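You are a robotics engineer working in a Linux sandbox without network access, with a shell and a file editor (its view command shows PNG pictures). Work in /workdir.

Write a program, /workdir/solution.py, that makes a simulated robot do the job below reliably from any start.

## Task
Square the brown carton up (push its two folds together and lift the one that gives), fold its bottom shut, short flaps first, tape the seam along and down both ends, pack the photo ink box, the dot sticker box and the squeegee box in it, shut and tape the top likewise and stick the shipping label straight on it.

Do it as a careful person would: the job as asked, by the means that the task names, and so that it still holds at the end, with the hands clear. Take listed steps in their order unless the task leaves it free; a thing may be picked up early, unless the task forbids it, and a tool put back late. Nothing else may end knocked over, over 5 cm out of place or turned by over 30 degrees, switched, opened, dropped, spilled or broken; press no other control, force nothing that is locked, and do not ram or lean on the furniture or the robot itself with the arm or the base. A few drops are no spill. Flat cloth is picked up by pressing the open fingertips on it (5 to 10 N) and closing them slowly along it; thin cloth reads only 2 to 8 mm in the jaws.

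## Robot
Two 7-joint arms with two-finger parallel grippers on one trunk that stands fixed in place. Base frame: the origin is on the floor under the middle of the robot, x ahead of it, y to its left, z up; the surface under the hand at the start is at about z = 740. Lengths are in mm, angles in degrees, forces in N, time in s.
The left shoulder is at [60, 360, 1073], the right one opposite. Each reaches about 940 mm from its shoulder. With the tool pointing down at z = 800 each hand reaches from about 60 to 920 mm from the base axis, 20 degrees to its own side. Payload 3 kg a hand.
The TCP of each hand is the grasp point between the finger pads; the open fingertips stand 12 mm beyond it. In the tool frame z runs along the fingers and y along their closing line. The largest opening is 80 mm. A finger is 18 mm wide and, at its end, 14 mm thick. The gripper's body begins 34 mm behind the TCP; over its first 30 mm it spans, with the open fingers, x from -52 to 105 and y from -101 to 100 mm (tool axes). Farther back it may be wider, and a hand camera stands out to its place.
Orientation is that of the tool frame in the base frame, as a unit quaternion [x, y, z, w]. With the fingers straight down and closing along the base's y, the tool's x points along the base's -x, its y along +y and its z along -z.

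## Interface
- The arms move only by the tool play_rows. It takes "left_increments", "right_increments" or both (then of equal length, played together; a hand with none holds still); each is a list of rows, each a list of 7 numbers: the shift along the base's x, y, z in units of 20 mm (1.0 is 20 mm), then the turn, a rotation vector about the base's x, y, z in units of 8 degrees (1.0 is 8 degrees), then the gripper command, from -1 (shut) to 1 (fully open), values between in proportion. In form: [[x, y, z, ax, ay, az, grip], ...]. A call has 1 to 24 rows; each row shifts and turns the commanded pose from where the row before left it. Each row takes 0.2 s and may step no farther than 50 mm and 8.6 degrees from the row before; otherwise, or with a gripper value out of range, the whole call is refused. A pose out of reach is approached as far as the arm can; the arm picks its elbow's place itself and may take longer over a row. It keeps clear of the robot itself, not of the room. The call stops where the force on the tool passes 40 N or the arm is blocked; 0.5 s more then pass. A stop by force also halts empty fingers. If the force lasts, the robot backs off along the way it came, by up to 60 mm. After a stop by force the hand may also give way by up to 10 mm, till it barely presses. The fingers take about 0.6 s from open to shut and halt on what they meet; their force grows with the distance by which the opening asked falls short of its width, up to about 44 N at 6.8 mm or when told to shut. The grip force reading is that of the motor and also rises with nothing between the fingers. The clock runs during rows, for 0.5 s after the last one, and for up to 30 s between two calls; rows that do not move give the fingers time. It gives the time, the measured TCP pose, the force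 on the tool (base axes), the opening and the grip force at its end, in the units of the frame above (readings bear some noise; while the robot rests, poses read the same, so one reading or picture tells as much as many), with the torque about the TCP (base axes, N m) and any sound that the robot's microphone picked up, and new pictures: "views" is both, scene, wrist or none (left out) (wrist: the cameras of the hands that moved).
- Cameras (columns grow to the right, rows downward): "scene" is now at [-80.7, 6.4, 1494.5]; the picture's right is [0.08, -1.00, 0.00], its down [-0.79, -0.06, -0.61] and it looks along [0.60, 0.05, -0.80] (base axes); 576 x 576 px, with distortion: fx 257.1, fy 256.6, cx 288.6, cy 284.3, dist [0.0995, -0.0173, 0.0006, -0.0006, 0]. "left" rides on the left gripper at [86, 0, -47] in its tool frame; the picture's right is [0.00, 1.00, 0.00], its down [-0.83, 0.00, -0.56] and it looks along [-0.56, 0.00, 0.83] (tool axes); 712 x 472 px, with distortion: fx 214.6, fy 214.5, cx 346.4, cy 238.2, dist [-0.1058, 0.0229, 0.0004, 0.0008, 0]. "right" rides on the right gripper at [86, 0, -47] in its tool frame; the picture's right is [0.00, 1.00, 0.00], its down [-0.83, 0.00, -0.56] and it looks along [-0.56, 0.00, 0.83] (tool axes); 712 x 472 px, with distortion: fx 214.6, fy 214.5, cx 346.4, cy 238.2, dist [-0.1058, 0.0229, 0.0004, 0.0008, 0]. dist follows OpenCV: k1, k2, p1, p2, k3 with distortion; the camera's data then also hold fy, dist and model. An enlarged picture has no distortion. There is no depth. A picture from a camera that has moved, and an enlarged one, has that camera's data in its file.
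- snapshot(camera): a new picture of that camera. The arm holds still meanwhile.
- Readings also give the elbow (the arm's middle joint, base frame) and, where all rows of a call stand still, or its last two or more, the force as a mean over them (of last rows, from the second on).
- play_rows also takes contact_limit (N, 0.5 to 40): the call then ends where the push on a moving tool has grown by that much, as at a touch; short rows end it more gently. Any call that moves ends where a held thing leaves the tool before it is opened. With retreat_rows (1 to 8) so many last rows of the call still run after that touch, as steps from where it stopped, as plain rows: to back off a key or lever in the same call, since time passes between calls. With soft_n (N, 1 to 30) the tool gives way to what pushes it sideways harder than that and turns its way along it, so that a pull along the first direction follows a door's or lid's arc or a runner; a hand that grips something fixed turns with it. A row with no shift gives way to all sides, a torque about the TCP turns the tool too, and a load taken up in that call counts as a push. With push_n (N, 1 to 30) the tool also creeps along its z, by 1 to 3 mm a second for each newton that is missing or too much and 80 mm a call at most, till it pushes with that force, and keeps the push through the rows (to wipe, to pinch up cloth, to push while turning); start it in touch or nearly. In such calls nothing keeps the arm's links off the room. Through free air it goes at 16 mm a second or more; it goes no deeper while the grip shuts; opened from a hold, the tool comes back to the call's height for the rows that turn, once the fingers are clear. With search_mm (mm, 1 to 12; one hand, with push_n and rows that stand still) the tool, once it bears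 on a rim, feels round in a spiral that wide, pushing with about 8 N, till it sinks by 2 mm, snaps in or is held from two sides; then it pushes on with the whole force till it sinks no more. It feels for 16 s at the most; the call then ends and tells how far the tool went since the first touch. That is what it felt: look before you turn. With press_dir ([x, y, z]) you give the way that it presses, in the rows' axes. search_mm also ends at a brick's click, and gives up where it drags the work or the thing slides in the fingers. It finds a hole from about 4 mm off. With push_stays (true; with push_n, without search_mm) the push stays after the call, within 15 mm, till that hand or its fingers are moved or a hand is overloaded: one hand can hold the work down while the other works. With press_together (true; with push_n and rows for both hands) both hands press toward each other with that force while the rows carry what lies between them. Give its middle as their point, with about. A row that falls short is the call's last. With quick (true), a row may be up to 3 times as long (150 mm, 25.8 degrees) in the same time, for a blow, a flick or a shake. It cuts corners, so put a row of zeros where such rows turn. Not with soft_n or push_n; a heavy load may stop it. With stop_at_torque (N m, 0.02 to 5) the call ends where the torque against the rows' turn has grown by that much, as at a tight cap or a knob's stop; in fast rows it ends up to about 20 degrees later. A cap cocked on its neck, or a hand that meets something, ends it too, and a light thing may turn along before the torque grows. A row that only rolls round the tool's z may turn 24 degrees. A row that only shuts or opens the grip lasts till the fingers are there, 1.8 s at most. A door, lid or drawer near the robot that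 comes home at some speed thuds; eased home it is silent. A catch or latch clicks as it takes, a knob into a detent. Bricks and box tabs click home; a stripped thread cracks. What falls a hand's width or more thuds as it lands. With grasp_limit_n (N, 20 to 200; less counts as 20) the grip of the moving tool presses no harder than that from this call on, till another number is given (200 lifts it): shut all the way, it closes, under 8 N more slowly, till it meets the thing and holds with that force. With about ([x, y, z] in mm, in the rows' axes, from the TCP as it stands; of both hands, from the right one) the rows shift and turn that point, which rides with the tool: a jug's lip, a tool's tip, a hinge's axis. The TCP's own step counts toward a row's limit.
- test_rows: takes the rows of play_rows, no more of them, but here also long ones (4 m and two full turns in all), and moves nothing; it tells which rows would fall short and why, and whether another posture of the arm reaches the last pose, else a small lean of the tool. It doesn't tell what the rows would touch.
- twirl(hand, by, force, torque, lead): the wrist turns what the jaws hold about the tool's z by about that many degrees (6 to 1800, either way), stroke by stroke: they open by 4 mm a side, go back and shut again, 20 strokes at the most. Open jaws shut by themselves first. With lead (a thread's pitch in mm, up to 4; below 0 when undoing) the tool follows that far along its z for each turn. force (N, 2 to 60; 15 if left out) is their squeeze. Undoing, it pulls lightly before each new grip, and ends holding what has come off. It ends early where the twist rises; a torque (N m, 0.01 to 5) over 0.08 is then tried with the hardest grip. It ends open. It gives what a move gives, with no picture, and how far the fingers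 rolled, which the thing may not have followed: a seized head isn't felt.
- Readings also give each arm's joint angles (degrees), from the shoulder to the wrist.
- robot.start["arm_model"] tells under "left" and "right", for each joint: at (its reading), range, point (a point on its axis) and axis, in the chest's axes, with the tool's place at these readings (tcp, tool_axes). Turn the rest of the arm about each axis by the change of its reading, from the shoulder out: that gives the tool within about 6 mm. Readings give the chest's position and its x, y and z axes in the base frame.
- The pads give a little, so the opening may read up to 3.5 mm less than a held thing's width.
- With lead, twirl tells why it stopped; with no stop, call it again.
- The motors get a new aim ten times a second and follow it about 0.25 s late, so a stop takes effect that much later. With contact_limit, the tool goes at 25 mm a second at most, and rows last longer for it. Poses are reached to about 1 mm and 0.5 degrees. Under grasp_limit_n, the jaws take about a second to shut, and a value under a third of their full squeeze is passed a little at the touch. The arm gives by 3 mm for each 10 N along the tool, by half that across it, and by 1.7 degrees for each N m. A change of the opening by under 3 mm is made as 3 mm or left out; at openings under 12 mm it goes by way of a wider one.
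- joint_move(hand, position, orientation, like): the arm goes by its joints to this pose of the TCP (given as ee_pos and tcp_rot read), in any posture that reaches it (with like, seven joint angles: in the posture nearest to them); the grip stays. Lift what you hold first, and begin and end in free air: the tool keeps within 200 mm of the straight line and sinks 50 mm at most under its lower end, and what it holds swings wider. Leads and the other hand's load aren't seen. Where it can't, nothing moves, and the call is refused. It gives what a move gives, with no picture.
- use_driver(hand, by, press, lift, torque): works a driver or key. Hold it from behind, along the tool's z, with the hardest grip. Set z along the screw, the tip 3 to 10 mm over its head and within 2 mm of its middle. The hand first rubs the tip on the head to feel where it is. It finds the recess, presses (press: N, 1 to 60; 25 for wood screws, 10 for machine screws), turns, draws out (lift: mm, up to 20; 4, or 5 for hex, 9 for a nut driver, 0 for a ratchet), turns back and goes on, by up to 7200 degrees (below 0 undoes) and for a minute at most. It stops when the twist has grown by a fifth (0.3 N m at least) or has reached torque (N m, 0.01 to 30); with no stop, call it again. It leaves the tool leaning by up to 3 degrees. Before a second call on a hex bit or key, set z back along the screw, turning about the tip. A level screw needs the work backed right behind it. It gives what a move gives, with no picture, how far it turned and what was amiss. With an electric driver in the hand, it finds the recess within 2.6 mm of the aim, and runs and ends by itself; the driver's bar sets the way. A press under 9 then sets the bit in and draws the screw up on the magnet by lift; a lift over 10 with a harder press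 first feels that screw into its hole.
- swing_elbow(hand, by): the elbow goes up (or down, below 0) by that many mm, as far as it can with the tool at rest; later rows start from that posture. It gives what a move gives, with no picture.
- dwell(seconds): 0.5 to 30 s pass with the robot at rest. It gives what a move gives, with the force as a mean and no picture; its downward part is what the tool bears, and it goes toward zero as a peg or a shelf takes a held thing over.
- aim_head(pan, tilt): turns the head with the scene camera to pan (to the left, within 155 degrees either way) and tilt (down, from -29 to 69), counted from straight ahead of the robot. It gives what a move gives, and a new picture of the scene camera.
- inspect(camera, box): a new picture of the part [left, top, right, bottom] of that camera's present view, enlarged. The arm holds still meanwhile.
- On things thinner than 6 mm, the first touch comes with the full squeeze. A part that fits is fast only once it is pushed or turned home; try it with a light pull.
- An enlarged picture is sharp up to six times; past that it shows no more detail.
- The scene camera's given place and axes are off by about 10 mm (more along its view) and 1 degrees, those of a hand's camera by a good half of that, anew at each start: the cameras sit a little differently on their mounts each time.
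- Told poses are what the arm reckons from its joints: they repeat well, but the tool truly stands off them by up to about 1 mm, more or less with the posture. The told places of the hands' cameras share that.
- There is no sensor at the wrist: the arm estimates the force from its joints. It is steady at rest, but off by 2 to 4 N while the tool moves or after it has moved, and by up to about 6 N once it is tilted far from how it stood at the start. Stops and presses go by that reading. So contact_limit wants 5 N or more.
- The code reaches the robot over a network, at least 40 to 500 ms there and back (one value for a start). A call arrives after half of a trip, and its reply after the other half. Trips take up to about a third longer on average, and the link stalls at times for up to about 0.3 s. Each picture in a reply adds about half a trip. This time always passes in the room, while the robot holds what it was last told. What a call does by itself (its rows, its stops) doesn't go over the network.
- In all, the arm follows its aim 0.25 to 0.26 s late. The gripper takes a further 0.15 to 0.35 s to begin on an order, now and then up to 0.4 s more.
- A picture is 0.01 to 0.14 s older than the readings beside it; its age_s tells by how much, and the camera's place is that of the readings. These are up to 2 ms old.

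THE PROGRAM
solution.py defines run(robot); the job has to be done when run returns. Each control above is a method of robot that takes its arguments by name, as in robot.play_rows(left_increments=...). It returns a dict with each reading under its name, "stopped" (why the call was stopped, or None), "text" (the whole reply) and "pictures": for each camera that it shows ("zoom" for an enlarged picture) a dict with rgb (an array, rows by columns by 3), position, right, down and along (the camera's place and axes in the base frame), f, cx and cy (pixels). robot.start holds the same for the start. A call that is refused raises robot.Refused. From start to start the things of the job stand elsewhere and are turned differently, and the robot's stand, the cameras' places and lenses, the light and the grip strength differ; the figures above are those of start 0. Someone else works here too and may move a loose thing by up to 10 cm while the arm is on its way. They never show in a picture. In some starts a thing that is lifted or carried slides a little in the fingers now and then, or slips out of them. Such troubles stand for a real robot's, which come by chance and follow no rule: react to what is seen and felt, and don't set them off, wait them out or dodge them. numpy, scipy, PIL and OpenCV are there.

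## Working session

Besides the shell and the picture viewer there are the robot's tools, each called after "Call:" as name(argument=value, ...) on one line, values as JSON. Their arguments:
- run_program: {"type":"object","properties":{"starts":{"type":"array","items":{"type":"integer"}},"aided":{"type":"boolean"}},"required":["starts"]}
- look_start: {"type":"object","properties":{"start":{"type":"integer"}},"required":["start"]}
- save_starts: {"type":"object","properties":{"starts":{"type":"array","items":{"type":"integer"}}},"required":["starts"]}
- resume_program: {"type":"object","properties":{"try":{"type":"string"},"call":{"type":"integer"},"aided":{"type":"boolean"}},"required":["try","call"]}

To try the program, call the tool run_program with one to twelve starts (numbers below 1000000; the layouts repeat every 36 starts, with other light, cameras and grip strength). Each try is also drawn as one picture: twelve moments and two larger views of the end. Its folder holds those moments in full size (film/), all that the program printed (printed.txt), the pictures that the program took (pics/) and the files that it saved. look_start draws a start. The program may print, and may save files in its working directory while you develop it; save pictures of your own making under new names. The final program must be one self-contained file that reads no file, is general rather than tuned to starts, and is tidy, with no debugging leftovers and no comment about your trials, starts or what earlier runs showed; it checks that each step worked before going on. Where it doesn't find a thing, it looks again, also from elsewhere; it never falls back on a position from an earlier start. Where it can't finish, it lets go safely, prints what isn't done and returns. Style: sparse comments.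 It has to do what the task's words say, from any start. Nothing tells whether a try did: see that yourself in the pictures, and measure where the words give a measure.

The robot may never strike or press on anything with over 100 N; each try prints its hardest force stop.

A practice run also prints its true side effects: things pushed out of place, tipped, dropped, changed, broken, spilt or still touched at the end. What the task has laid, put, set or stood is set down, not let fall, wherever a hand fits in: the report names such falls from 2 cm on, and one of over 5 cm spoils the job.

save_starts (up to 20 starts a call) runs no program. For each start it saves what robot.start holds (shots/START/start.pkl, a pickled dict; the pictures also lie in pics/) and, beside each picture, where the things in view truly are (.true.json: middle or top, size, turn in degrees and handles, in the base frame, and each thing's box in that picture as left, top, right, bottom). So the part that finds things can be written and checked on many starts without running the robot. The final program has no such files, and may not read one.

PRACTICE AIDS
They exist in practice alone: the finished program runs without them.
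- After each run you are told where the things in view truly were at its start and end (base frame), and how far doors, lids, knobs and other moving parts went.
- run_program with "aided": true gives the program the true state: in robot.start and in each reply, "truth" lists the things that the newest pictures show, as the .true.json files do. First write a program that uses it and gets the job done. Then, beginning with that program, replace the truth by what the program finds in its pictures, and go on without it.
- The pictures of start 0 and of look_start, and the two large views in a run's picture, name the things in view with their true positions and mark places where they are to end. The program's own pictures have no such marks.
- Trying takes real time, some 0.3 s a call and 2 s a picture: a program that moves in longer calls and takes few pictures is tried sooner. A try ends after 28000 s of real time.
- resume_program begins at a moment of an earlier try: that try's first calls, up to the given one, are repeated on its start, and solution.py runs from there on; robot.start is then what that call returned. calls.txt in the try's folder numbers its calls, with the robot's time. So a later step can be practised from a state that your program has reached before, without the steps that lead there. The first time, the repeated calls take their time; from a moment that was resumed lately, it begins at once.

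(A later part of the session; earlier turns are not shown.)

```bash
cd /workdir; cat src/60_pack.py src/70_label.py src/90_run.py dev/harness.py dev/build.py
```

```text
    def flip(self):
        """Clamps the carton by its ends and turns it over onto the packing place."""
        k=self.carton; bot=self.bot; goal=self.packing_place()
        def yaw(): return k.yaw+(k.skew-90)/2
        def before(squeeze): return clamp_hands(k.middle+Z*100,yaw(),0,46,squeeze)
        def after(squeeze,z=0): return clamp_hands(goal.middle+Z*(85+z),goal.yaw,180,-36,squeeze)
        def carry(mid,mid_yaw,way):
            steps=[clamp_hands(k.middle+(mid-k.middle)*x*x+Z*(100+110*x),yaw()+(mid_yaw-yaw())*x,0,46-10*x,6) for x in ease(10)]
            steps+=[clamp_hands(mid+Z*210,mid_yaw,way*180*x,36-66*x,6) for x in ease(27)]
            return steps+[clamp_hands(goal.middle+(mid-goal.middle)*x*x+Z*(94+116*x),goal.yaw+(mid_yaw-goal.yaw)*x,180,6*x-36,6) for x in 1-ease(11)]
        def path(how): return [before(-20),before(0)]+carry(*how)[::3]+[after(0),after(-40,120)]
        mids=[(k.middle+goal.middle)/2+vec(x,0,0) for x in (0,-50)]
        ways=[(mid,self.outward(mid)+a,way) for a,way in ((-37,1),(-25,1),(-50,1),(-37,-1),(-25,-1),(-12,1),(-12,-1)) for mid in mids]
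        how=bot.best(((path(how),how) for how in ways),self.ceiling)[1]
        self.hover(k,lambda:path(how))
        bot.go(before(0),step=10); bot.go(before(6),step=3); bot.play(carry(*how))
        bot.go(after(4),step=3); bot.go(after(-5),step=5); bot.go(after(-30,30)); bot.go(after(-40,120))
        self.carton=goal; self.look(goal)

    def flare(self):
        """Bends all four top flaps outward, opposite ones together, so that a hand gets down to the floor."""
        k=self.carton; bot=self.bot
        for long in (0,1):
            def hands(*args): return flare_hands(k,long,*args)
            pair=slice(2*long,2*long+2)
            if k.flaps[pair].max()<-45: continue
            self.hover(k,lambda:[hands(-8,40),hands(-8),hands(60),hands(118),hands(43,100)])
            bot.go(hands(-8),step=25)
            bot.play([hands(a) for a in 126*ease(14)-8]); bot.play([hands(a) for a in 118-75*ease(7)]); bot.go(hands(43,100))
            k.flaps[pair]=-62
        bot.go(dict(left=shifted(bot.aim['left'],k.left*150+Z*30))); bot.ready([dict(left=ASIDE['left'])],self.ceiling); self.look(k)
        expect(k.flaps.max()<-45,'a top flap still stands')

    def slide(self):
        """Clamps the upright carton and slides it to the taping place."""
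        k=self.carton; bot=self.bot; goal=self.taping_place('upright',k.flaps)
        def hands(x,squeeze,z=0): return clamp_hands(k.middle+(goal.middle-k.middle)*x+Z*(70+z),k.yaw+(goal.yaw-k.yaw)*x,180,-46,squeeze)
        if k.near(goal,20,5): return
        self.hover(k,lambda:[hands(0,-20),hands(0,0),hands(1,0),hands(1,-30,130)])
        bot.go(hands(0,0),step=10); bot.go(hands(0,4),step=3); bot.go(hands(1,4),step=20); bot.go(hands(1,-5),step=5); bot.go(hands(1,-30,130))
        k.middle,k.yaw=goal.middle,goal.yaw; self.look(k)

    def way_out(self,grasp,things,away):
        """The direction out of a grasp that has the most room, and that room."""
        ways=[]; floor=hand_points(grasp)[-len(PALM):,2].min()-TABLE
        for slant in (0*Z,unit(away)*0.5,-grasp[1][:,2]*(1,1,0)):
            gap=clearance([shifted(grasp,(Z+slant)*z) for z in (0,30,60,90,120)],things)
            ways.append((min(gap,floor,12),Z+slant))
            if gap>=12 or gap<0 and clearance([grasp],things)<0: break
        return max(ways,key=lambda way:way[0])
    def grasps(self,h,block,hows,k,things,room=4,spare=10):
        """(room, how, way out) for those ways of taking a box that fit, given as (turn, tilt, offset, roll, camera low)."""
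        found=[]; things=things+k.plates()+self.bot.room
        for how in hows:
            grasp=block_hand(block,*how); reach=self.bot.arm[h].spare(grasp)
            if reach>spare:
                gap,out=self.way_out(grasp,things,block.middle-k.middle)
                if gap>room: found.append((gap+min(reach,25)/2-how[1]/20-abs(how[2])/10-abs(how[3])/3,how,out))
        return sorted(found,key=lambda x:-x[0])
    def packing_grasps(self,block,k,things,*margins):
        turns=range(0,360,90 if block.size[0]<65 else 180)
        return self.grasps('right',block,[(a,tilt,offset,0,False) for a in turns for tilt,offset in ((14,5),(22,12))],k,things,*margins)
    def moving_grasps(self,block,things):
        hows=list(itertools.product((0,180),(0,15,30,42),(0,-20,20) if block.size[0]>65 else (0,),(0,-10,10),(False,True)))
        return sorted(((*found,h) for h in HANDS for found in self.grasps(h,block,hows,self.carton,things)),key=lambda x:-x[0])
    def pick(self,h,block,how,out,onward):
        def path():
            grasp=block_hand(block,*how)
            return [{h:pose} for pose in (shifted(grasp,out*70),shifted(grasp,out*35),grasp,shifted(grasp,out*110,0))]
        bot=self.bot; was=block.like(); bot.approach(path()+onward,self.ceiling); self.look(block)
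        expect(block.near(was),f'the {block.name} has moved'); steps=path()
        bot.go(steps[0]); bot.go(steps[1]); bot.go(steps[2],step=15); bot.grip(h,0)
        expect(abs(bot.width(h)-block.size[1 if how[0]%180==0 else 0])<6,f'the {block.name} is not in the fingers')
        bot.go(steps[3],step=30)
    def set_down(self,h,pose):
        bot=self.bot; bot.go({h:shifted(pose,Z*35)},step=30); bot.go({h:shifted(pose,-Z*2)},step=10,contact_limit=7)
        expect(bot.pose(h)[0][2]-pose[0][2]<18,'something is in the way of the box')
        bot.grip(h,min(80,bot.width(h)+14)); bot.go({h:shifted(bot.aim[h],Z*60)},step=20)

    def rake(self,block):
        """Pushes a box that the hands can't get round to where they can."""
        bot=self.bot; things=self.others(block); fixed=things+self.carton.plates()+bot.room; choices=[]
        for angle,tilt,pull in itertools.product(block.yaw+np.arange(0,360,45),(0,12,25,38),(50,90)):
            toward=heading(angle); behind=((block.outline()-block.middle)@toward).max()+(block.size[2]-7)*np.tan(np.radians(tilt))+13
            poses=[tip(block.middle+toward*x+Z*z,lean(toward,tilt),30) for x,z in ((behind,70),(behind,35),(behind,7),(behind-pull-12,7),(behind-pull-6,70))]
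            there=block.like(middle=block.middle-toward*pull); reach,h=max((bot.spare([{h:p} for p in poses]),h) for h in HANDS)
            gap=min([clearance(poses,fixed)+8]+[box.distance(there.outline()).min() for box in fixed])
            if reach>6 and gap>4: choices.append((min(gap,12)+min(reach,20)/2+pull/20+5*abs(cos(2*(angle-block.yaw))),h,poses,there))
        for _,h,poses,there in sorted(choices,key=lambda c:-c[0]):
            if not self.moving_grasps(there,things): continue
            plan=bot.plan([{**ASIDE,h:poses[0]}]+[{h:p} for p in poses[1:]],self.ceiling); was=block.like()
            if plan.score<3: continue
            bot.enter(plan); self.look(block); expect(block.near(was,6,6),f'the {block.name} has moved')
            for pose,step in zip(poses,(40,30,10,10,20)): bot.go({h:shifted(pose,block.middle-was.middle)},step=step)
            block.middle=there.middle
            return self.look(block)
        raise Trouble(f'the {block.name} is out of reach')
    def spots(self,block,k):
        """Places near a box from which it can be packed into this carton, clear of the work on the carton."""
        things=self.others(block); feet=np.vstack([c.outline() for c in (k,self.carton,self.taping_place('upright'))])
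        places=[self.place(along,back) for along in range(50,531,20) for back in range(60,421,20)]
        for middle,angle in itertools.product(sorted(places,key=lambda p:norm(p-block.middle)),(90,65,115)):
            there=block.like(middle=middle,yaw=k.yaw+angle)
            if there.box().distance(feet).min()<42 or min(box.distance(there.outline()).min() for box in things)<30: continue
            if self.packing_grasps(there,k,things,10,28): yield there
    def restage(self,block,k):
        """Brings a box to a place from which it can be packed, with either hand."""
        bot=self.bot; things=self.others(block); grasps=self.moving_grasps(block,things)
        if not grasps: return self.rake(block)
        spots=list(itertools.islice(self.spots(block,k),0,24,4)); things+=self.carton.plates()+bot.room
        def choices():
            for (_,how,out,h),there,half_turn in itertools.product(grasps[:10],spots,(0,180)):
                put=shifted(block_hand(there,how[0]+half_turn,how[1],how[2],0,how[4]),0,0); grasp=block_hand(block,*how)
                onward=[{h:p} for p in (bot.raised(h,grasp,self.ceiling),bot.raised(h,put,self.ceiling),put)]
                if bot.arm[h].spare(put)>10 and clearance([shifted(put,Z*z,80) for z in (0,50,100)],things)>5:
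                    yield [{**ASIDE,h:shifted(grasp,out*70)},{h:grasp}]+onward,(h,how,out,onward,there)
        plan,choice=bot.best(itertools.islice(choices(),24),self.ceiling)
        if not plan or plan.score<3: return self.rake(block)
        h,how,out,onward,there=choice; bot.ready([{OTHER[h]:ASIDE[OTHER[h]]}],self.ceiling); self.pick(h,block,how,out,onward)
        bot.go({h:shifted(onward[0][h],0,0)}); bot.go(onward[1],step=35); self.set_down(h,onward[2][h]); bot.go({h:shifted(onward[1][h],0,80)})
        block.middle,block.yaw=there.middle,there.yaw; self.look(block)
    def tidy(self):
        """While the carton is still flat, moves those boxes that could not be packed from where they lie."""
        for _ in range(7):
            k=self.packing_place().like(flaps=vec(*[-62]*4))
            awkward=[b for b in map(self.blocks.get,ITEMS) if not self.packing_grasps(b,k,self.others(b),6,16)]
            if not awkward: return
            self.restage(awkward[-1],k)

    def pack(self,name):
        """The ink box goes to the left end, tipped so that the hand stays in the middle; the others are stacked beside it."""
        k=self.carton; bot=self.bot; block=self.blocks[name]; below=self.packed.get('dot sticker box')
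        along,roll,base=(60,24,2*CARD) if name=='photo ink box' else (0,0,CARD+(below.size[2] if below else 0))
        def put(how):
            width,height=block.size[1:]; tipped=turn(k.far,roll); R=tipped@lean(k.far,how[1],False)
            middle=k.middle+k.left*along+Z*(base+width/2*sin(roll)+height/2*cos(roll))
            return middle+tipped@(Z*(height/2-14)+k.far*how[2])-12*R[:,2],R,0
        def choices():
            grasps=self.packing_grasps(block,k,self.others(block))
            for through,(_,how,out) in itertools.product((True,False),grasps):
                grasp=block_hand(block,*how); onward=right_only([shifted(grasp,out*110+Z*60,0),shifted(put(how),Z*170),put(how)]*through)
                yield right_only([shifted(grasp,out*70),grasp])+onward,(how,out,onward)
        for _ in range(3):
            bot.ready([dict(left=ASIDE['left'])],self.ceiling); self.look(block)
            plan,choice=bot.best(choices(),self.ceiling)
            if plan and plan.score>3: break
            self.restage(block,k)
        else: raise Trouble(f'the {name} is out of reach')
        how=choice[0]; self.pick('right',block,*choice)
        bot.approach(right_only([shifted(put(how),Z*170),put(how)]),self.ceiling+10); self.look(k)
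        bot.go(dict(right=shifted(put(how),Z*150))); self.set_down('right',put(how)); bot.go(dict(right=shifted(put(how),Z*170,80)))
        block.middle,block.yaw,block.base=k.middle+k.left*(along+9*bool(roll)),k.yaw+90+how[0]%180,base
        self.packed[name]=self.blocks.pop(name); self.eye.packed(self,block)

    def label(self):
        """Peels the label off the feeder by its free end, lays it along the near top flap, far end first, and presses it down."""
        k=self.carton; bot=self.bot; feeder=self.blocks['feeder']; self.look(feeder)
        def pinch(point,toward,pitch,side,opening):
            z=toward*cos(pitch)-Z*sin(pitch)
            return dict(left=(point-12*z,frame(z,side*np.cross(Z,toward)),opening))
        def fetch(side,x,z,opening=0):
            toward=heading(feeder.yaw+90)
            return pinch(feeder.middle+toward*(x-82)+Z*(LABEL_HEIGHT+z),toward,40,side,opening)
        def lay(side,along,z,pitch=45,opening=0): return pinch(k.at(along,-36,z),-k.left,pitch,side,opening)
        def press(along,z): return dict(right=tip(k.at(along,-36,z),lean(k.left,25),30))
        def path(side):
            carry=[fetch(side,16,0),fetch(side,-40,170),lay(side,60,130),lay(side,39,12),press(-45,0),lay(side,160,120),press(48,0)]
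            return [{**fetch(side,-20,0,40),**press(-120,120)}]+carry
        side=bot.best([(path(side),side) for side in (1,-1)],self.ceiling)[1]
        self.hover(feeder,lambda:path(side))
        bot.go(fetch(side,16,0,40),step=10); bot.go(fetch(side,16,5),hold=3)
        for x,z in ((12,12),(4,24),(-6,42),(-25,72)): bot.go(fetch(side,x,z),step=8)
        bot.go(fetch(side,-40,170),step=20); bot.go(lay(side,60,130),step=30,swing=6)
        self.look(k); self.eye.label(self,'held')
        for where in ((20,100,40),(8,78,40),(14,66,40),(26,45,40),(36,25,42),(39,14,45)): bot.go(lay(side,*where),step=8)
        def dab(along):
            bot.go(press(along,12)); bot.go(press(along,-2.5),step=6)
        dab(-45); bot.go(press(-45,12)); dab(-18)
        bot.go(lay(side,39,22,45,16),hold=2); bot.go(lay(side,80,24,45,16),step=6); bot.go(lay(side,160,120,45,16))
        for last,along in ((-18,4),(4,26),(26,48)): bot.go(press(last,12)); dab(along)
        bot.go(press(48,20)); bot.go(press(-60,110)); self.look(k); self.eye.label(self,'done')

PAR=dict(dy=-19,py=-5)

import json,pickle,time,copy,traceback
T00=time.time()
LAYOUTS=json.load(open('/workdir/dev/layouts.json'))
def note(*a):
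    with open('dev.txt','a') as f: print(*a,file=f)
def rr(v,n=0): return np.round(np.asarray(v,float),n).tolist() if n else np.round(np.asarray(v,float)).astype(int).tolist()
def things(r):
    t=r.get('truth',[]); t=t['things'] if isinstance(t,dict) else t
    return {x['name']:x for x in t}
class Count:
    def __init__(s,r,n): s.r=r; s.n=n; s.start=r.start; s.Refused=r.Refused; s.truth={}; s.fresh={}
    def __getattr__(s,k):
        f=getattr(s.r,k)
        def g(**kw):
            try: x=f(**kw)
            except s.Refused as e: note(s.n,k,'REFUSED',e); raise
            s.n+=1; s.fresh.update(things(x) if x.get('pictures') else {})
            if 'left_ee_pos' in x:
                hs=[h for h in HANDS if h+'_increments' in kw or kw.get('hand')==h]
                who=[q.name+':%d'%q.lineno for q in traceback.extract_stack() if q.name in STAGE_NAMES][-1:]
                note(s.n,k[:4],'t%.0f'%x['t'],*who,*['%s%s e%s F%s M%s w%.1f q%s'%(h[0],rr(x[h+'_ee_pos']),rr(x[h+'_ee_pos']-(vec(*kw['position']) if 'position' in kw else s.bot.aim[h][0]),1),rr(x[h+'_wrist_force']),rr(x[h+'_torque'],2),x[h+'_grip_width'],rr(x[h+'_joint angles'])) for h in hs],x.get('heard',''),x['stopped'] or '')
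            return x
        return g
def true_carton(T,k):
    """Best effort reading of the truth into a copy of the carton."""
    k=copy.deepcopy(k); g=lambda n:T.get('brown carton '+n); c=T.get('brown carton')
    if g('left wall'): k.skew=g('left wall')['now']
    elif g('back wall'): k.skew=180-g('back wall')['now']
    sk=k.skew
    if c: k.yaw+=wrap(c['yaw']-k.yaw,180)
    u,v=-k.left,k.far
    if k.stance=='lying':
        if c: k.middle=on_table(c['centre'])
        return k
    sg=1 if k.stance=='inverted' else -1
    if sg<0: k.skew=180-sk
    side=75*(u*cos(k.skew)+v*sin(k.skew))+1.75*v; est=[]
    if c: est.append(on_table(c['centre'])+sg*side)
    if g('back wall'): est.append(on_table(g('back wall')['centre'])-sg*side)
    if est: k.middle=np.mean(est,0)
    end='bottom' if sg>0 else 'top'
    for i,n in enumerate(('left','right','back','front') if sg>0 else ('left','right','front','back')):
        if g('%s %s flap'%(n,end)): k.flaps[i]=g('%s %s flap'%(n,end))['now']
    return k
def say(k): return '%s %s yaw%.1f sk%.0f %s'%(k.stance[:3],rr(k.middle[:2],1),k.yaw,k.skew,rr(k.flaps))
class TruthEye:
    def __init__(s,bot): s.bot=bot; s.scene=None
    def shoot(s,tag,P,half,hands=HANDS,guess=None):
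        r=s.bot.robot; r.fresh={}; pics={}
        if s.scene is None: s.scene={a:v for a,v in r.snapshot(camera='scene')['pictures']['scene'].items() if a!='rgb'}
        if half:
            u,v=project(s.scene,P); m=half*s.scene['f']/norm(P-s.scene['position'])
            pics['zoom']=r.inspect(camera='scene',box=[int(u-m),int(v-m),int(u+m),int(v+m)])['pictures']['zoom']
        for h in hands: pics[h]=r.snapshot(camera=h)['pictures'][h]
        pickle.dump(dict(tag=tag,pics=pics,truth=r.fresh,guess=guess,last={a:v for a,v in s.bot.last.items() if a not in('pictures','truth')}),open('look%03d.pkl'%r.n,'wb'))
        return r.fresh
    def survey(s,job):
        T=things(s.bot.robot.start); f=T['label feeder']['centre'][:2]+T['squeegee box']['centre'][:2]; bot=s.bot; r=bot.robot
        L=min(LAYOUTS,key=lambda l:norm(vec(*l['feeder'][:2],*l['squeegee'][:2])-f)); fill(job,L)
        bot.ready([ASIDE],1000); s.shoot('aside',job.place(300,220),400); s.shoot('aside gun',job.gun.middle+vec(50,80,20),260,())
        for h,angles in (('left',(-80,5)),('right',(95,10))):
            for a in angles:
                try: bot.ready([{h:camera_hand(job.place(280 if h=='left' else 330,170),heading(a),20,330)}],950); s.shoot('survey',None,0,(h,))
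                except Trouble as t: note('   TROUBLE survey',h,a,t)
            bot.ready([{h:ASIDE[h]}],950)
    def find(s,job,x):
        guess=dict(copy.deepcopy(x.__dict__)); who=traceback.extract_stack()[-3:-1][0]; who=[q.name for q in traceback.extract_stack() if q.name in STAGE_NAMES][-1:]
        if isinstance(x,Carton):
            T=s.shoot('carton %s'%who,x.middle+Z*90,280,guess=guess); t=true_carton(T,x); note('   carton',say(t),'| moved',rr(t.middle[:2]-x.middle[:2]),rr(t.yaw-x.yaw),'tilt',T.get('brown carton',{}).get('tilt')); x.__dict__.update(t.__dict__)
        elif isinstance(x,Gun):
            t=s.shoot('gun %s'%who,x.middle+heading(x.yaw)*90+Z*30,240,('right',),guess).get('red tape gun')
            if t: note('   gun moved',rr(on_table(t['handles'][0])-x.middle),rr(t['yaw']-x.yaw),t['tilt']); x.yaw=t['yaw']; x.middle=on_table(t['handles'][0])
        else:
            t=s.shoot('block %s'%who,x.middle+Z*20,200,guess=guess).get('label feeder' if x.name=='feeder' else x.name)
            if t: note('  ',x.name,'moved',rr(on_table(t['centre'])-x.middle),rr(wrap(t['yaw']-x.yaw,180)),t['size'],t['tilt'],t['foot_top_z']); x.middle=on_table(t['centre']); x.yaw+=wrap(t['yaw']-x.yaw,180)
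    def gun_grip(s,job):
        p,R,_=s.bot.pose('right'); t=s.shoot('held gun',p-Z*110,200,()).get('red tape gun')
        if not t: note('   held gun unseen'); return job.grip
        A=R@Gun.GRIP[1].T; h=(vec(*t['handles'][0])-p)@A; c=(vec(*t['centre'])-p)@A; a=np.degrees(np.arctan2(c[2]-h[2],c[0]-h[0]))
        note('   held gun handle',rr(h,1),'centre',rr(c,1),'angle %.1f'%a); Q=turn(vec(0,1,0),-a*(abs(a)>2))
        return Q.T@(-h*(1,0,1)),Q.T@Gun.GRIP[1]
    def packed(s,job,b): note('   packed',s.shoot('packed',s.bot.pose('right')[0]-Z*150,200,('right',),dict(b.__dict__)).get(b.name))
    def taped(s,job): note('   heard',s.bot.heard)
    def label(s,job,tag):
        k=job.carton; t=s.shoot('label',k.at(0,0,30),150).get('shipping label')
        note('   label',tag,t and (rr((vec(*t['centre'])-k.at(0,0))@np.column_stack([k.left,k.far,Z])),'yaw',t['yaw'],rr(k.yaw),'tilt',t['tilt'],rr(vec(*t['foot_top_z'])-TABLE-k.top)))
def fill(job,L):
    job.corner=vec(*L['corner']); job.along,job.back=heading(-45),heading(45); job.carton=Carton(L['carton'],L['carton'][2])
    for n,a in zip(SIZES,('ink','dot','squeegee','feeder')): job.blocks[n]=Block(n,L[a],L[a][2])
    job.gun=Gun(job.corner+vec(622,-399,0),50); job.gun_home=copy.deepcopy(job.gun); job.furnish()
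STEPS=['drag','tidy','open_up','stand','square','fold_short','fold_long','take_gun','tape','park_gun','check_tape','flip','flare','pack_all','fold_short','slide','fold_long','take_gun','tape','park_gun','check_tape','return_gun','label']
STAGE_NAMES=set(STEPS)|{'pack','pick','move_gun','restage','roll','rake','set_down'}
def pack_all(job):
    for name in ITEMS:
        if name in job.packed: continue
        for i in range(3):
            try: job.pack(name); break
            except Trouble as t:
                note('   TROUBLE',t); print('trouble',name,t)
                if i==2: raise
                job.bot.grip('right',80); job.bot.ready([ASIDE],job.ceiling); job.look(job.carton)
Job.pack_all=pack_all
def project(pic,P):
    P=np.asarray(P,float); d=P-np.array(pic['position']); w=d@np.array(pic['along'])
    x,y=d@np.array(pic['right'])/w,d@np.array(pic['down'])/w
    k1,k2=pic.get('dist',np.zeros(5))[:2]; r=x*x+y*y; g=1+k1*r+k2*r*r
    return np.stack([pic['f']*x*g+pic['cx'],pic['f']*y*g+pic['cy']],-1)
def thaw(v):
    if isinstance(v,dict) and '_c' in v: c=globals()[v['_c']]; o=c.__new__(c); o.__dict__.update({a:b for a,b in v.items() if a!='_c'}); return o
    return {a:thaw(b) for a,b in v.items()} if isinstance(v,dict) else v
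def dev_run(robot,resume=None,upto=99,then=None):
    """resume: (run folder, number of the last step done)"""
    S=pickle.load(open('/workdir/runs/%s/step%02d.pkl'%resume,'rb')) if resume else None
    start=pickle.load(open('/workdir/shots/0/start.pkl','rb')) if resume else robot.start
    r=Count(robot,S['n'] if S else 0)
    if 'left_ee_pos' not in r.start: r.start=r.dwell(seconds=0.5)
    bot=r.bot=Bot(r,start); job=Job(bot,TruthEye(bot))
    enter=bot.enter
    def loud(plan): plan and note('   plan %.0f'%plan.score,plan.order,*['%s:%s%.0f'%(h[0],'g' if w.glide else 'j' if h in plan.entry else '-',w.score) for h,w in plan.ways.items()]); enter(plan)
    bot.enter=loud
    if S:
        job.__dict__.update(thaw(S['job'])); bot.aim=S['aim']; bot.arm['right'].load=S.get('load',bot.arm['right'].load); job.eye.__dict__.update(S['eye']); job.furnish()
    else: job.eye.survey(job)
    def freeze(v):
        if isinstance(v,(Carton,Gun,Block)): return dict(v.__dict__,_c=type(v).__name__)
        return {a:freeze(b) for a,b in v.items()} if isinstance(v,dict) else v
    for i,name in enumerate(STEPS):
        if resume and i<=resume[1] or i>upto: continue
        try:
            try: getattr(job,name)()
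            except Trouble as t:
                if name not in('tidy','drag','take_gun') or job.grip: raise
                note('   TROUBLE',t); print('trouble',name,t); bot.go(both(lambda h:shifted(bot.aim[h],0,80 if h=='right' or name!='take_gun' else None))); getattr(job,name)()
        except Exception as e:
            print('ABORT',i,name,repr(e),[(q.name,q.lineno) for q in traceback.extract_tb(e.__traceback__)][1:]); job.look(job.carton); break
        pickle.dump(dict(n=r.n,aim=bot.aim,load=bot.arm['right'].load,job=freeze({a:v for a,v in job.__dict__.items() if a not in('bot','eye')}),eye={a:v for a,v in job.eye.__dict__.items() if a!='bot'}),open('step%02d.pkl'%i,'wb'))
        note('==',i,name,'call',r.n,'real %.0f'%(time.time()-T00),say(job.carton))
    if then: then(job)
    print('last step',i,'t',bot.last['t'],'real %.0f'%(time.time()-T00))
import sys,glob,py_compile
src=''.join(open(f).read() for f in sorted(glob.glob('/workdir/src/*.py')))+open('/workdir/dev/harness.py').read()+''.join(open('/workdir/dev/'+f).read() for f in sys.argv[2:])
open('/workdir/solution.py','w').write(src+'\ndef run(robot): dev_run(robot,%s)\n'%(sys.argv[1] if len(sys.argv)>1 else ''))
py_compile.compile('/workdir/solution.py',doraise=True); print('built')
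```

```bash
cd /workdir; cat dev/see.py dev/sim.py dev/ed.py dev/fake.py; ls; ls runs | tail -30
```

```text
import glob,sys,os
exec(compile(''.join(open(f).read() for f in sorted(glob.glob('/workdir/src/*.py')))+open('/workdir/dev/harness.py').read(),'all','exec'))
from PIL import Image
np.set_printoptions(precision=1,suppress=True,linewidth=200)
START=pickle.load(open('/workdir/shots/0/start.pkl','rb'))
class Stub: start=START
BOT=Bot(Stub,START)
def looks(run): return {int(f[-7:-4]):pickle.load(open(f,'rb')) for f in sorted(glob.glob('/workdir/runs/%s/look*.pkl'%run))}
def bulk(last):
    BOT.last=last; return np.vstack([np.c_[BOT.balls(h)[:15],Arm.RADII[:15]] for h in HANDS]+[np.pad(hand_points(BOT.pose(h)),((0,0),(0,1)),constant_values=8) for h in HANDS])
CAM=dict(zoom='scene',left='left',right='right')
def views(d,mounts,tone,only=None): return [View(CAM[c],p,mounts[CAM[c]],tone[CAM[c]],bulk(d['last'])) for c,p in d['pics'].items() if not only or c in only]
def draw(v,ts,reach=3,pad=25,w=400):
    P=np.vstack([v.project(c)[0] for t in ts for _,c in t.parts()]); lo=np.clip(P.min(0)-pad,0,v.size-20).astype(int); hi=np.clip(P.max(0)+pad,lo+20,v.size).astype(int)
    k=w/max(hi-lo); im=cv2.resize((v.rgb*(0.6+0.4*v.open[...,None]))[lo[1]:hi[1],lo[0]:hi[0]],None,fx=k,fy=k,interpolation=cv2.INTER_CUBIC); im=np.clip(im*1.15,0,255).astype(np.uint8)
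    for t in ts:
        parts=t.parts(); R=v.edges(parts,reach); px=v.project(between(np.vstack([c for _,c in parts]),R))[0]
        for p,r in zip(px,R):
            q=(p-lo+0.5)*k-0.5; ok=r[6]>0 and abs(r[5])<1.5*np.hypot(.8,.8*r[7])
            cv2.circle(im,np.round(q).astype(int).tolist(),1,(0,255,0) if ok else (255,0,0) if r[8] else (255,255,0) if r[6]>0 else (0,120,255),-1)
    return im
def sheet(ims,cols=4,w=400):
    W=Image.new('RGB',(cols*w,-(-len(ims)//cols)*w))
    for i,im in enumerate(ims): W.paste(Image.fromarray(im),(i%cols*w,i//cols*w))
    W.save('/workdir/pics/m.png')
def true_thing(T,x):
    if isinstance(x,Carton): return true_carton(T,x)
    x=x.like(); t=T.get('red tape gun' if isinstance(x,Gun) else 'label feeder' if x.name=='feeder' else x.name)
    if t: x.middle=on_table(t['handles'][0] if isinstance(x,Gun) else t['centre']); x.yaw+=wrap(t['yaw']-x.yaw,x.PERIOD); return x
def grid(middle,r,step): return np.array([middle+vec(x,y,0) for x in np.arange(-r,r+1,step) for y in np.arange(-r,r+1,step) if np.hypot(x,y)<=r+1])
def calibrate(run,L=None,show=False):
    L=L or looks(run); S=[d for d in L.values() if d['tag'] in('aside','aside gun','survey')]; T={}
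    for d in S: T.update(d['truth'])
    tone={CAM[c]:table_tone([d['pics'][c] for d in S if c in d['pics'] and (c=='zoom' or d['tag']=='survey')] or [S[0]['pics'][c]]) for c in CAM}; mounts={c:np.zeros(6) for c in MOUNT_SPREAD}
    V=[v for d in S for v in views(d,mounts,tone,None)]
    lay=LAYOUTS[int(run.split('start')[1])%36]; corner=vec(*lay['corner']); U,W=heading(-45),heading(45)
    area=lambda u1,v1,st:np.array([corner+U*u+W*v for u in range(20,u1,st) for v in range(20,v1,st)])
    t0=time.time(); k=search(Carton(corner,0),V[:1],area(600,400,15),np.arange(-135,45,6)).thing; t1=time.time()
    q=fit([k],V,(40,30,20,10,5),mounts); ts=[k]; t2=time.time()
    for x in [Block(n,corner,0) for n in ITEMS]+[Feeder('feeder',corner,0),Gun(corner,0)]:
        C=scan(x,V,area(900,480,12),np.arange(0,x.PERIOD,12)); ts.append(max([fit([c],V,(14,7,3)) for c in C],key=lambda m:m.value).thing)
    t3=time.time(); q=fit(ts,V,(5,3,3),mounts)
    print(run,q.agree,q.belied,'cpu %.1f %.1f %.1f %.1f'%(t1-t0,t2-t1,t3-t2,time.time()-t3),*[np.r_[(x.middle-true_thing(T,x).middle)[:2],x.yaw-true_thing(T,x).yaw] for x in ts if true_thing(T,x)])
    pickle.dump((mounts,tone),open('/workdir/runs/%s/cal.pkl'%run,'wb'))
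    return mounts,tone,V,ts

def bx(lo,hi): return Box((vec(*lo)+hi)/2,np.eye(3),(vec(*hi)-lo)/2).corners()
def guess_of(d):
    g=d['guess']
    if not g or d['tag']=='packed': return None
    c=Carton if 'stance' in g else Gun if 'name' not in g else Feeder if g['name']=='feeder' else Block
    x=c.__new__(c); x.__dict__.update(copy.deepcopy(g)); return x
def track(run,jit=3,only=''):
    L=looks(run); m,tone=pickle.load(open('/workdir/runs/%s/cal.pkl'%run,'rb')); out=[]; rnd=np.random.default_rng(1); seen={}
    for n,d in L.items():
        x=guess_of(d)
        if x is None or d['tag']=='carton []' or only not in d['tag']: continue
        t=true_thing(d['truth'],x); x.vary(np.r_[rnd.normal(0,jit,2),rnd.normal(0,jit/3),np.zeros(5)]); t0=time.time()
        V=views(d,m,tone); M=locate(x,V); y=M.thing
        tag=d['tag'].split("'")[1]+':'+(x.stance[:2] if isinstance(x,Carton) else getattr(x,'name','gun')[:3]); seen[tag]=seen.get(tag,0)+1
        if t is None: continue
        e=np.r_[((y.middle-t.middle)@spin(t.yaw))[:2],wrap(y.yaw-t.yaw,90 if 'dot' in tag else 180)]
        if isinstance(x,Carton): e=np.r_[e,y.skew-t.skew,y.flaps-t.flaps]
        out.append((tag+str(seen[tag]),run,n,e,M.agree,M.belied,M.sure,M.wrong,M.unsure[:3].max(),time.time()-t0))
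    return out
def report(R):
    print('rms',np.sqrt(np.mean([r[3][:3]**2 for r in R],0)),len(R),'t',np.mean([r[9] for r in R]))
    tags=list(dict.fromkeys(r[0] for r in R))
    for t in tags:
        X=[r for r in R if r[0]==t]; E=np.array([r[3] for r in X])
        if abs(E[:,:3]).max()<3 and all(r[6] for r in X) and abs(E[:,3:]).max(initial=0)<8: continue
        print('%-14s n%d'%(t,len(X)),'mean',E.mean(0)[:4],'max',abs(E).max(0),'agree>=%d bel<=%d uns%.1f t%.1f'%(min(r[4] for r in X),max(r[5] for r in X),max(r[8] for r in X),np.mean([r[9] for r in X])),*['%s/%d%s'%(r[1][1:3]+r[1][9:],r[2],'W' if r[7] else 'u' if not r[6] else '!') for r in X if not r[6] or abs(r[3][:3]).max()>3.5][:4])
def show(specs,w=320,cols=6,truth=False):
    ims=[]
    for s in specs.split():
        r,n=s.split('/'); run='0%s_start%s'%(r[:2],r[2:]); d=pickle.load(open('/workdir/runs/%s/look%03d.pkl'%(run,int(n)),'rb')); m,tone=pickle.load(open('/workdir/runs/%s/cal.pkl'%run,'rb'))
        x=guess_of(d); t=true_thing(d['truth'],x); V=views(d,m,tone); M=locate(x,V)
        print(s,d['tag'],M.agree,M.belied,*([say(M.thing),'| true',say(t)] if isinstance(x,Carton) else []))
        for v in V:
            try: ims.append(draw(v,[t if truth else M.thing],w=w))
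            except Exception: ims.append(np.zeros((w,w,3),np.uint8))
    sheet(ims,cols,w)
import glob,sys,os
exec(compile(''.join(open(f).read() for f in sorted(glob.glob('/workdir/src/*.py')))+open('/workdir/dev/harness.py').read(),'all','exec'))
np.set_printoptions(precision=1,suppress=True,linewidth=200)
class Fake:
    class Refused(Exception): pass
    def __init__(s,n):
        s.start=pickle.load(open('/workdir/shots/%d/start.pkl'%n,'rb')); s.arm={h:Arm(s.start['arm_model'][h],np.array(s.start['chest position']),SIDE[h]) for h in HANDS}
        s.q={h:np.array(s.start[h+'_joint angles'])[None] for h in HANDS}; s.g={h:80 for h in HANDS}; s.t=0
        s.cmd={h:[x[0] for x in s.arm[h].forward(s.q[h])[:2]] for h in HANDS}; s.start=dict(s.start,**s.read()); s.job=None; s.reset()
    def reset(s): s.mg=99; s.gap=99; s.err=0; s.near=(99,''); s.jm=0; s.scores=[]
    def read(s):
        o={'t':s.t,'stopped':None,'text':''}
        for h in HANDS: o.update({h+'_ee_pos':list(s.cmd[h][0]),h+'_tcp_rot':list(Rotation.from_matrix(s.cmd[h][1]).as_quat()),h+'_wrist_force':[0,0,0],h+'_grip_width':s.g[h],h+'_joint angles':list(s.q[h][0])})
        return o
    def play_rows(s,**kw):
        rows={h:np.array(kw[h+'_increments']) for h in HANDS if h+'_increments' in kw}; n=len(next(iter(rows.values())))
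        for i in range(n):
            for h in rows:
                r=rows[h][i]; assert norm(r[:3])<=2.5 and norm(r[3:6])<=8.6/8,'step %s'%r
                p,R=s.cmd[h]; s.cmd[h]=p+r[:3]*20,Rotation.from_rotvec(np.radians(r[3:6]*8)).as_matrix()@R; s.g[h]=(r[6]+1)*40
                s.q[h],e,st=s.arm[h].solve(s.cmd[h],s.q[h],3); s.err=max(s.err,e[0]); s.mg=min(s.mg,s.arm[h].comfort(s.q[h],st)[0])
                if (i%2 or i==n-1) and s.cmd[h][0][2]<960:
                    P=hand_points((*s.cmd[h],s.g[h])); s.near=min(s.near,(P[-len(PALM):,2].min()-TABLE,h[0]+'table'))
                    for b in s.job.blocks.values():
                        if b.name!=s.skip and norm(b.middle-s.cmd[h][0])<260: s.near=min(s.near,(b.box().distance(P).min(),h[0]+b.name[:3]))
                    if s.skip!='gun' and h=='right': s.near=min(s.near,(min(b.distance(P).min() for b in s.job.gun.boxes()),'gun'))
            s.t+=0.2
            if i%2 or i==n-1: s.gap=min(s.gap,apart(*[s.arm[h].balls(s.arm[h].forward(s.q[h])) for h in HANDS])*1.5+10)
        s.t+=0.8; return s.read()
    def joint_move(s,hand,position,orientation,like):
        s.q[hand]=np.array(like)[None]; s.cmd[hand]=vec(*position),Rotation.from_quat(orientation).as_matrix(); s.t+=4; s.jm+=1; return s.read()
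class Blind:
    def __getattr__(s,k): return lambda *a,**kw:None
def fake(n,steps=None,verbose=True):
    r=Fake(n); bot=Bot(r,r.start); job=r.job=Job(bot,Blind()); fill(job,LAYOUTS[n%36]); out=[]
    enter=bot.enter
    def loud(plan):
        r.scores.append('%.0f'%plan.score+('' if plan.score>=2.5 else '(%.0f,%.0f)'%tuple(w.score for w in plan.ways.values()))); plan.score=max(plan.score,0); enter(plan)
    bot.enter=loud; pick=job.pick; restage=job.restage; rake=job.rake
    def picking(h,block,*a): r.skip=block.name; pick(h,block,*a)
    def restaging(block,k): r.scores.append('(re:'+block.name[:3]); restage(block,k)
    def raking(block): r.scores.append('(rake'); r.skip=block.name; rake(block)
    job.pick=picking; job.restage=restaging; job.rake=raking; job.eye.gun_grip=lambda job:job.grip
    globals()['expect']=lambda c,why:c or 'fingers' in why or r.scores.append('(FAIL '+why)
    for name in steps or STEPS:
        r.reset(); r.skip='gun' if 'gun' in name or name=='tape' else None; t0=time.time()
        try: getattr(job,name)()
        except Exception as e: out.append('%s ABORT %r'%(name,e)); verbose and traceback.print_exc(); break
        bad=r.mg<4 or r.gap<10 or r.err>5 or r.near[0]<(-2 if name=='open_up' else 3) or any('(' in x and x!='2(' and not(name=='flare' and x[:2]=='2(') for x in r.scores)
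        line='%s[%s m%.0f g%.0f e%.0f %s%.0f j%d]'%(name,' '.join(r.scores),r.mg,r.gap,r.err,r.near[1],r.near[0],r.jm)
        if verbose: print('%s t%.0f cpu%.1f'%(line,r.t,time.time()-t0),rr(r.q['left'][0]),rr(r.q['right'][0]))
        if bad: out.append(line)
        if name in ('drag','stand','square','flip','slide') and os.environ.get('AT'): d=job.carton.middle-job.corner; out.append('%s%d,%d,%d'%(name[:2],d@job.along,d@job.back,job.carton.yaw))
    return out,job
def setup(n):
    r=Fake(n); bot=Bot(r,r.start); job=r.job=Job(bot,Blind()); fill(job,LAYOUTS[n]); r.skip=None; return job,bot
def revive(run,step,look=None):
    S=pickle.load(open('/workdir/runs/%s/step%02d.pkl'%(run,step),'rb')); job,bot=setup(0); r=bot.robot
    L=pickle.load(open('/workdir/runs/%s/look%03d.pkl'%(run,look or S['n']),'rb'))['last']
    job.__dict__.update(thaw(S['job'])); job.furnish(); bot.arm['right'].load=S['load']
    for h in HANDS: r.q[h]=np.array(L[h+'_joint angles'])[None]; r.cmd[h]=[x[0] for x in r.arm[h].forward(r.q[h])[:2]]; r.g[h]=L[h+'_grip_width']
    bot.last=r.read(); bot.aim={h:bot.pose(h) for h in HANDS}; return job,bot
def limits(bot,h,poses,q=None):
    arm=bot.arm[h]
    if q is None:
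        Q=arm.postures(poses[0],bot.joints(h)); _,sc,tr=arm.follow(poses,Q); q=Q[np.minimum(sc,bot.free(tr)).argmax()]
    q=q[None]; w={}
    for i,p in enumerate(poses):
        q,e,st=arm.solve(p,q,2); el=st[2][0,3]; m=np.minimum(q-arm.low,arm.high-q)[0]
        for k,v in [('q%d'%(j+1),m[j]) for j in range(7)]+[('elz',(el[2]-930)/5),('pole',(norm(el[:2]-(-110,0))-160)/3),('room',bot.free(arm.balls(st)[:,None])[0]),('err',99 if e[0]<5 else -50)]:
            w[k]=min(w.get(k,(999,)),(v,i))
    return ' '.join('%s:%.0f@%d%%'%(k,v,100*i/len(poses)) for k,(v,i) in sorted(w.items(),key=lambda x:x[1])[:3] if v<25)
NAMES='l3 l3 l3 l4 l4 l4 l5 l5 l5b l5b l6 l6 l7 l7 l7 h h h h cam blk'.split()
def pair(a,b):
    d=(norm(a[:,:,None]-b[:,None])-Arm.RADII[:,None]-Arm.RADII)[:,:-4,:-4]; i,j,k=np.unravel_index(d.argmin(),d.shape)
    return '%.0f@%d%%:%s-%s'%(d.min(),100*i/len(a),NAMES[j],NAMES[k])
PAR.update(eval('dict(%s)'%os.environ.get('PAR','')))
if __name__=='__main__' and 'LIB' not in globals():
    if len(sys.argv)==2: fake(int(sys.argv[1]))
    else:
        from multiprocessing import Pool
        ns=list(range(36)) if sys.argv[1]=='all' else [int(a) for a in sys.argv[1].split(',')]
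        def one(n): return fake(n,STEPS[:int(sys.argv[2])+1],False)[0]
        for n,o in zip(ns,Pool(2).map(one,ns,1)): print(n,rr(LAYOUTS[n]['corner'][:2]),*o)
def sub(f,a,b,n=None):
    import glob
    f=glob.glob('/workdir/src/%s*'%f)[0] if f[0].isdigit() else '/workdir/'+f
    s=open(f).read(); assert a in s,(f,a); open(f,'w').write(s.replace(a,b))
def between(f,a,b,new):
    import glob
    f=glob.glob('/workdir/src/%s*'%f)[0] if f[0].isdigit() else '/workdir/'+f
    s=open(f).read(); i=s.index(a); j=s.index(b,i+1) if b else len(s); open(f,'w').write(s[:i]+new+s[j:])
exec(open('/workdir/dev/bik.py').read())
exec(open('/workdir/dev/plan.py').read())
class Fake:
    Refused=Exception
    def __init__(s,q,g=None):
        s.q={h:np.array(q[h],float) for h in ARM}; s.g=dict(g or {'left':80,'right':80}); s.t=0
        s.cmd={h:ARM[h].fk(s.q[h])[:2] for h in ARM}; s.reset(); s.start=dict(s.read(),arm_model=S0['arm_model']); s.start['chest position']=S0['chest position']
    def reset(s): s.mg={h:(99,0) for h in ARM}; s.gp=(999,); s.err=0; s.low=2000
    def read(s):
        o={'t':s.t,'stopped':None,'text':''}
        for h in ARM:
            p,R=s.cmd[h]; o.update({h+'_ee_pos':list(p.round(1)),h+'_tcp_rot':list(Rot.from_matrix(R).as_quat()),h+'_wrist_force':[0,0,0],h+'_grip_width':s.g[h],h+'_joint angles':list(s.q[h])})
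        return o
    def note(s):
        for h in ARM:
            m=ARM[h].margin(s.q[h]); s.mg[h]=min(s.mg[h],(int(m.min()),int(m.argmin())+1))
        s.gp=min(s.gp,gap(s.q['left'],s.q['right'],s.g['left'],s.g['right'])+(round(s.t,1),))
    def play_rows(s,**kw):
        rows={h:np.array(kw[h+'_increments']) for h in ARM if h+'_increments' in kw}; n=len(next(iter(rows.values())))
        for i in range(n):
            for h in rows:
                r=rows[h][i]; assert np.linalg.norm(r[:3])<=2.5 and (np.linalg.norm(r[3:6])<=8.6/8 or np.linalg.norm(np.cross(r[3:6],s.cmd[h][1][:,2]))<0.02),'step %s'%r
                p,R=s.cmd[h]; s.cmd[h]=p+r[:3]*20,Rot.from_rotvec(np.radians(r[3:6]*8)).as_matrix()@R; s.g[h]=(r[6]+1)*40
                q,e,_=step(ARM[h],s.cmd[h][0][None],s.cmd[h][1][None],s.q[h][None],2); s.q[h]=q[0]; s.err=max(s.err,e[0])
            s.t+=0.2
            if i%2 or i==n-1: s.note()
        s.t+=0.8; return s.read()
    def joint_move(s,hand,position,orientation,like):
        s.q[hand]=np.array(like); s.cmd[hand]=A(*position),Rot.from_quat(orientation).as_matrix(); s.t+=3; return s.read()
    def dwell(s,seconds): s.t+=seconds; return s.read()
    def rep(s,tag):
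        print('%-10s t%3.0f err%3.0f L%s R%s gap%s'%(tag,s.t,s.err,s.mg['left'],s.mg['right'],s.gp),s.q['left'].round().astype(int),s.q['right'].round().astype(int)); s.reset()
def lastq(run,n=None):
    L=[l for l in map(json.loads,open(glob.glob('/workdir/runs/%s*/log.jsonl'%run)[0])) if 'left_joint angles' in l[3] and (n is None or l[0]<=n)]
    return {h:L[-1][3][h+'_joint angles'] for h in ARM}
__pycache__
dev
old
p.py
p_old.py
pics
runs
shots
solution.py
src
st
start0
tab.py
060_start1
060_start10
060_start13
060_start4
060_start7
061_start0
062_start4
063_start1
064_start12
064_start18
064_start20
064_start22
064_start27
064_start3
064_start33
064_start5
065_start22
065_start27
066_start22
066_start27
067_start12
067_start18
067_start20
067_start27
067_start3
067_start31
068_start10
068_start48
068_start56
068_start67
```

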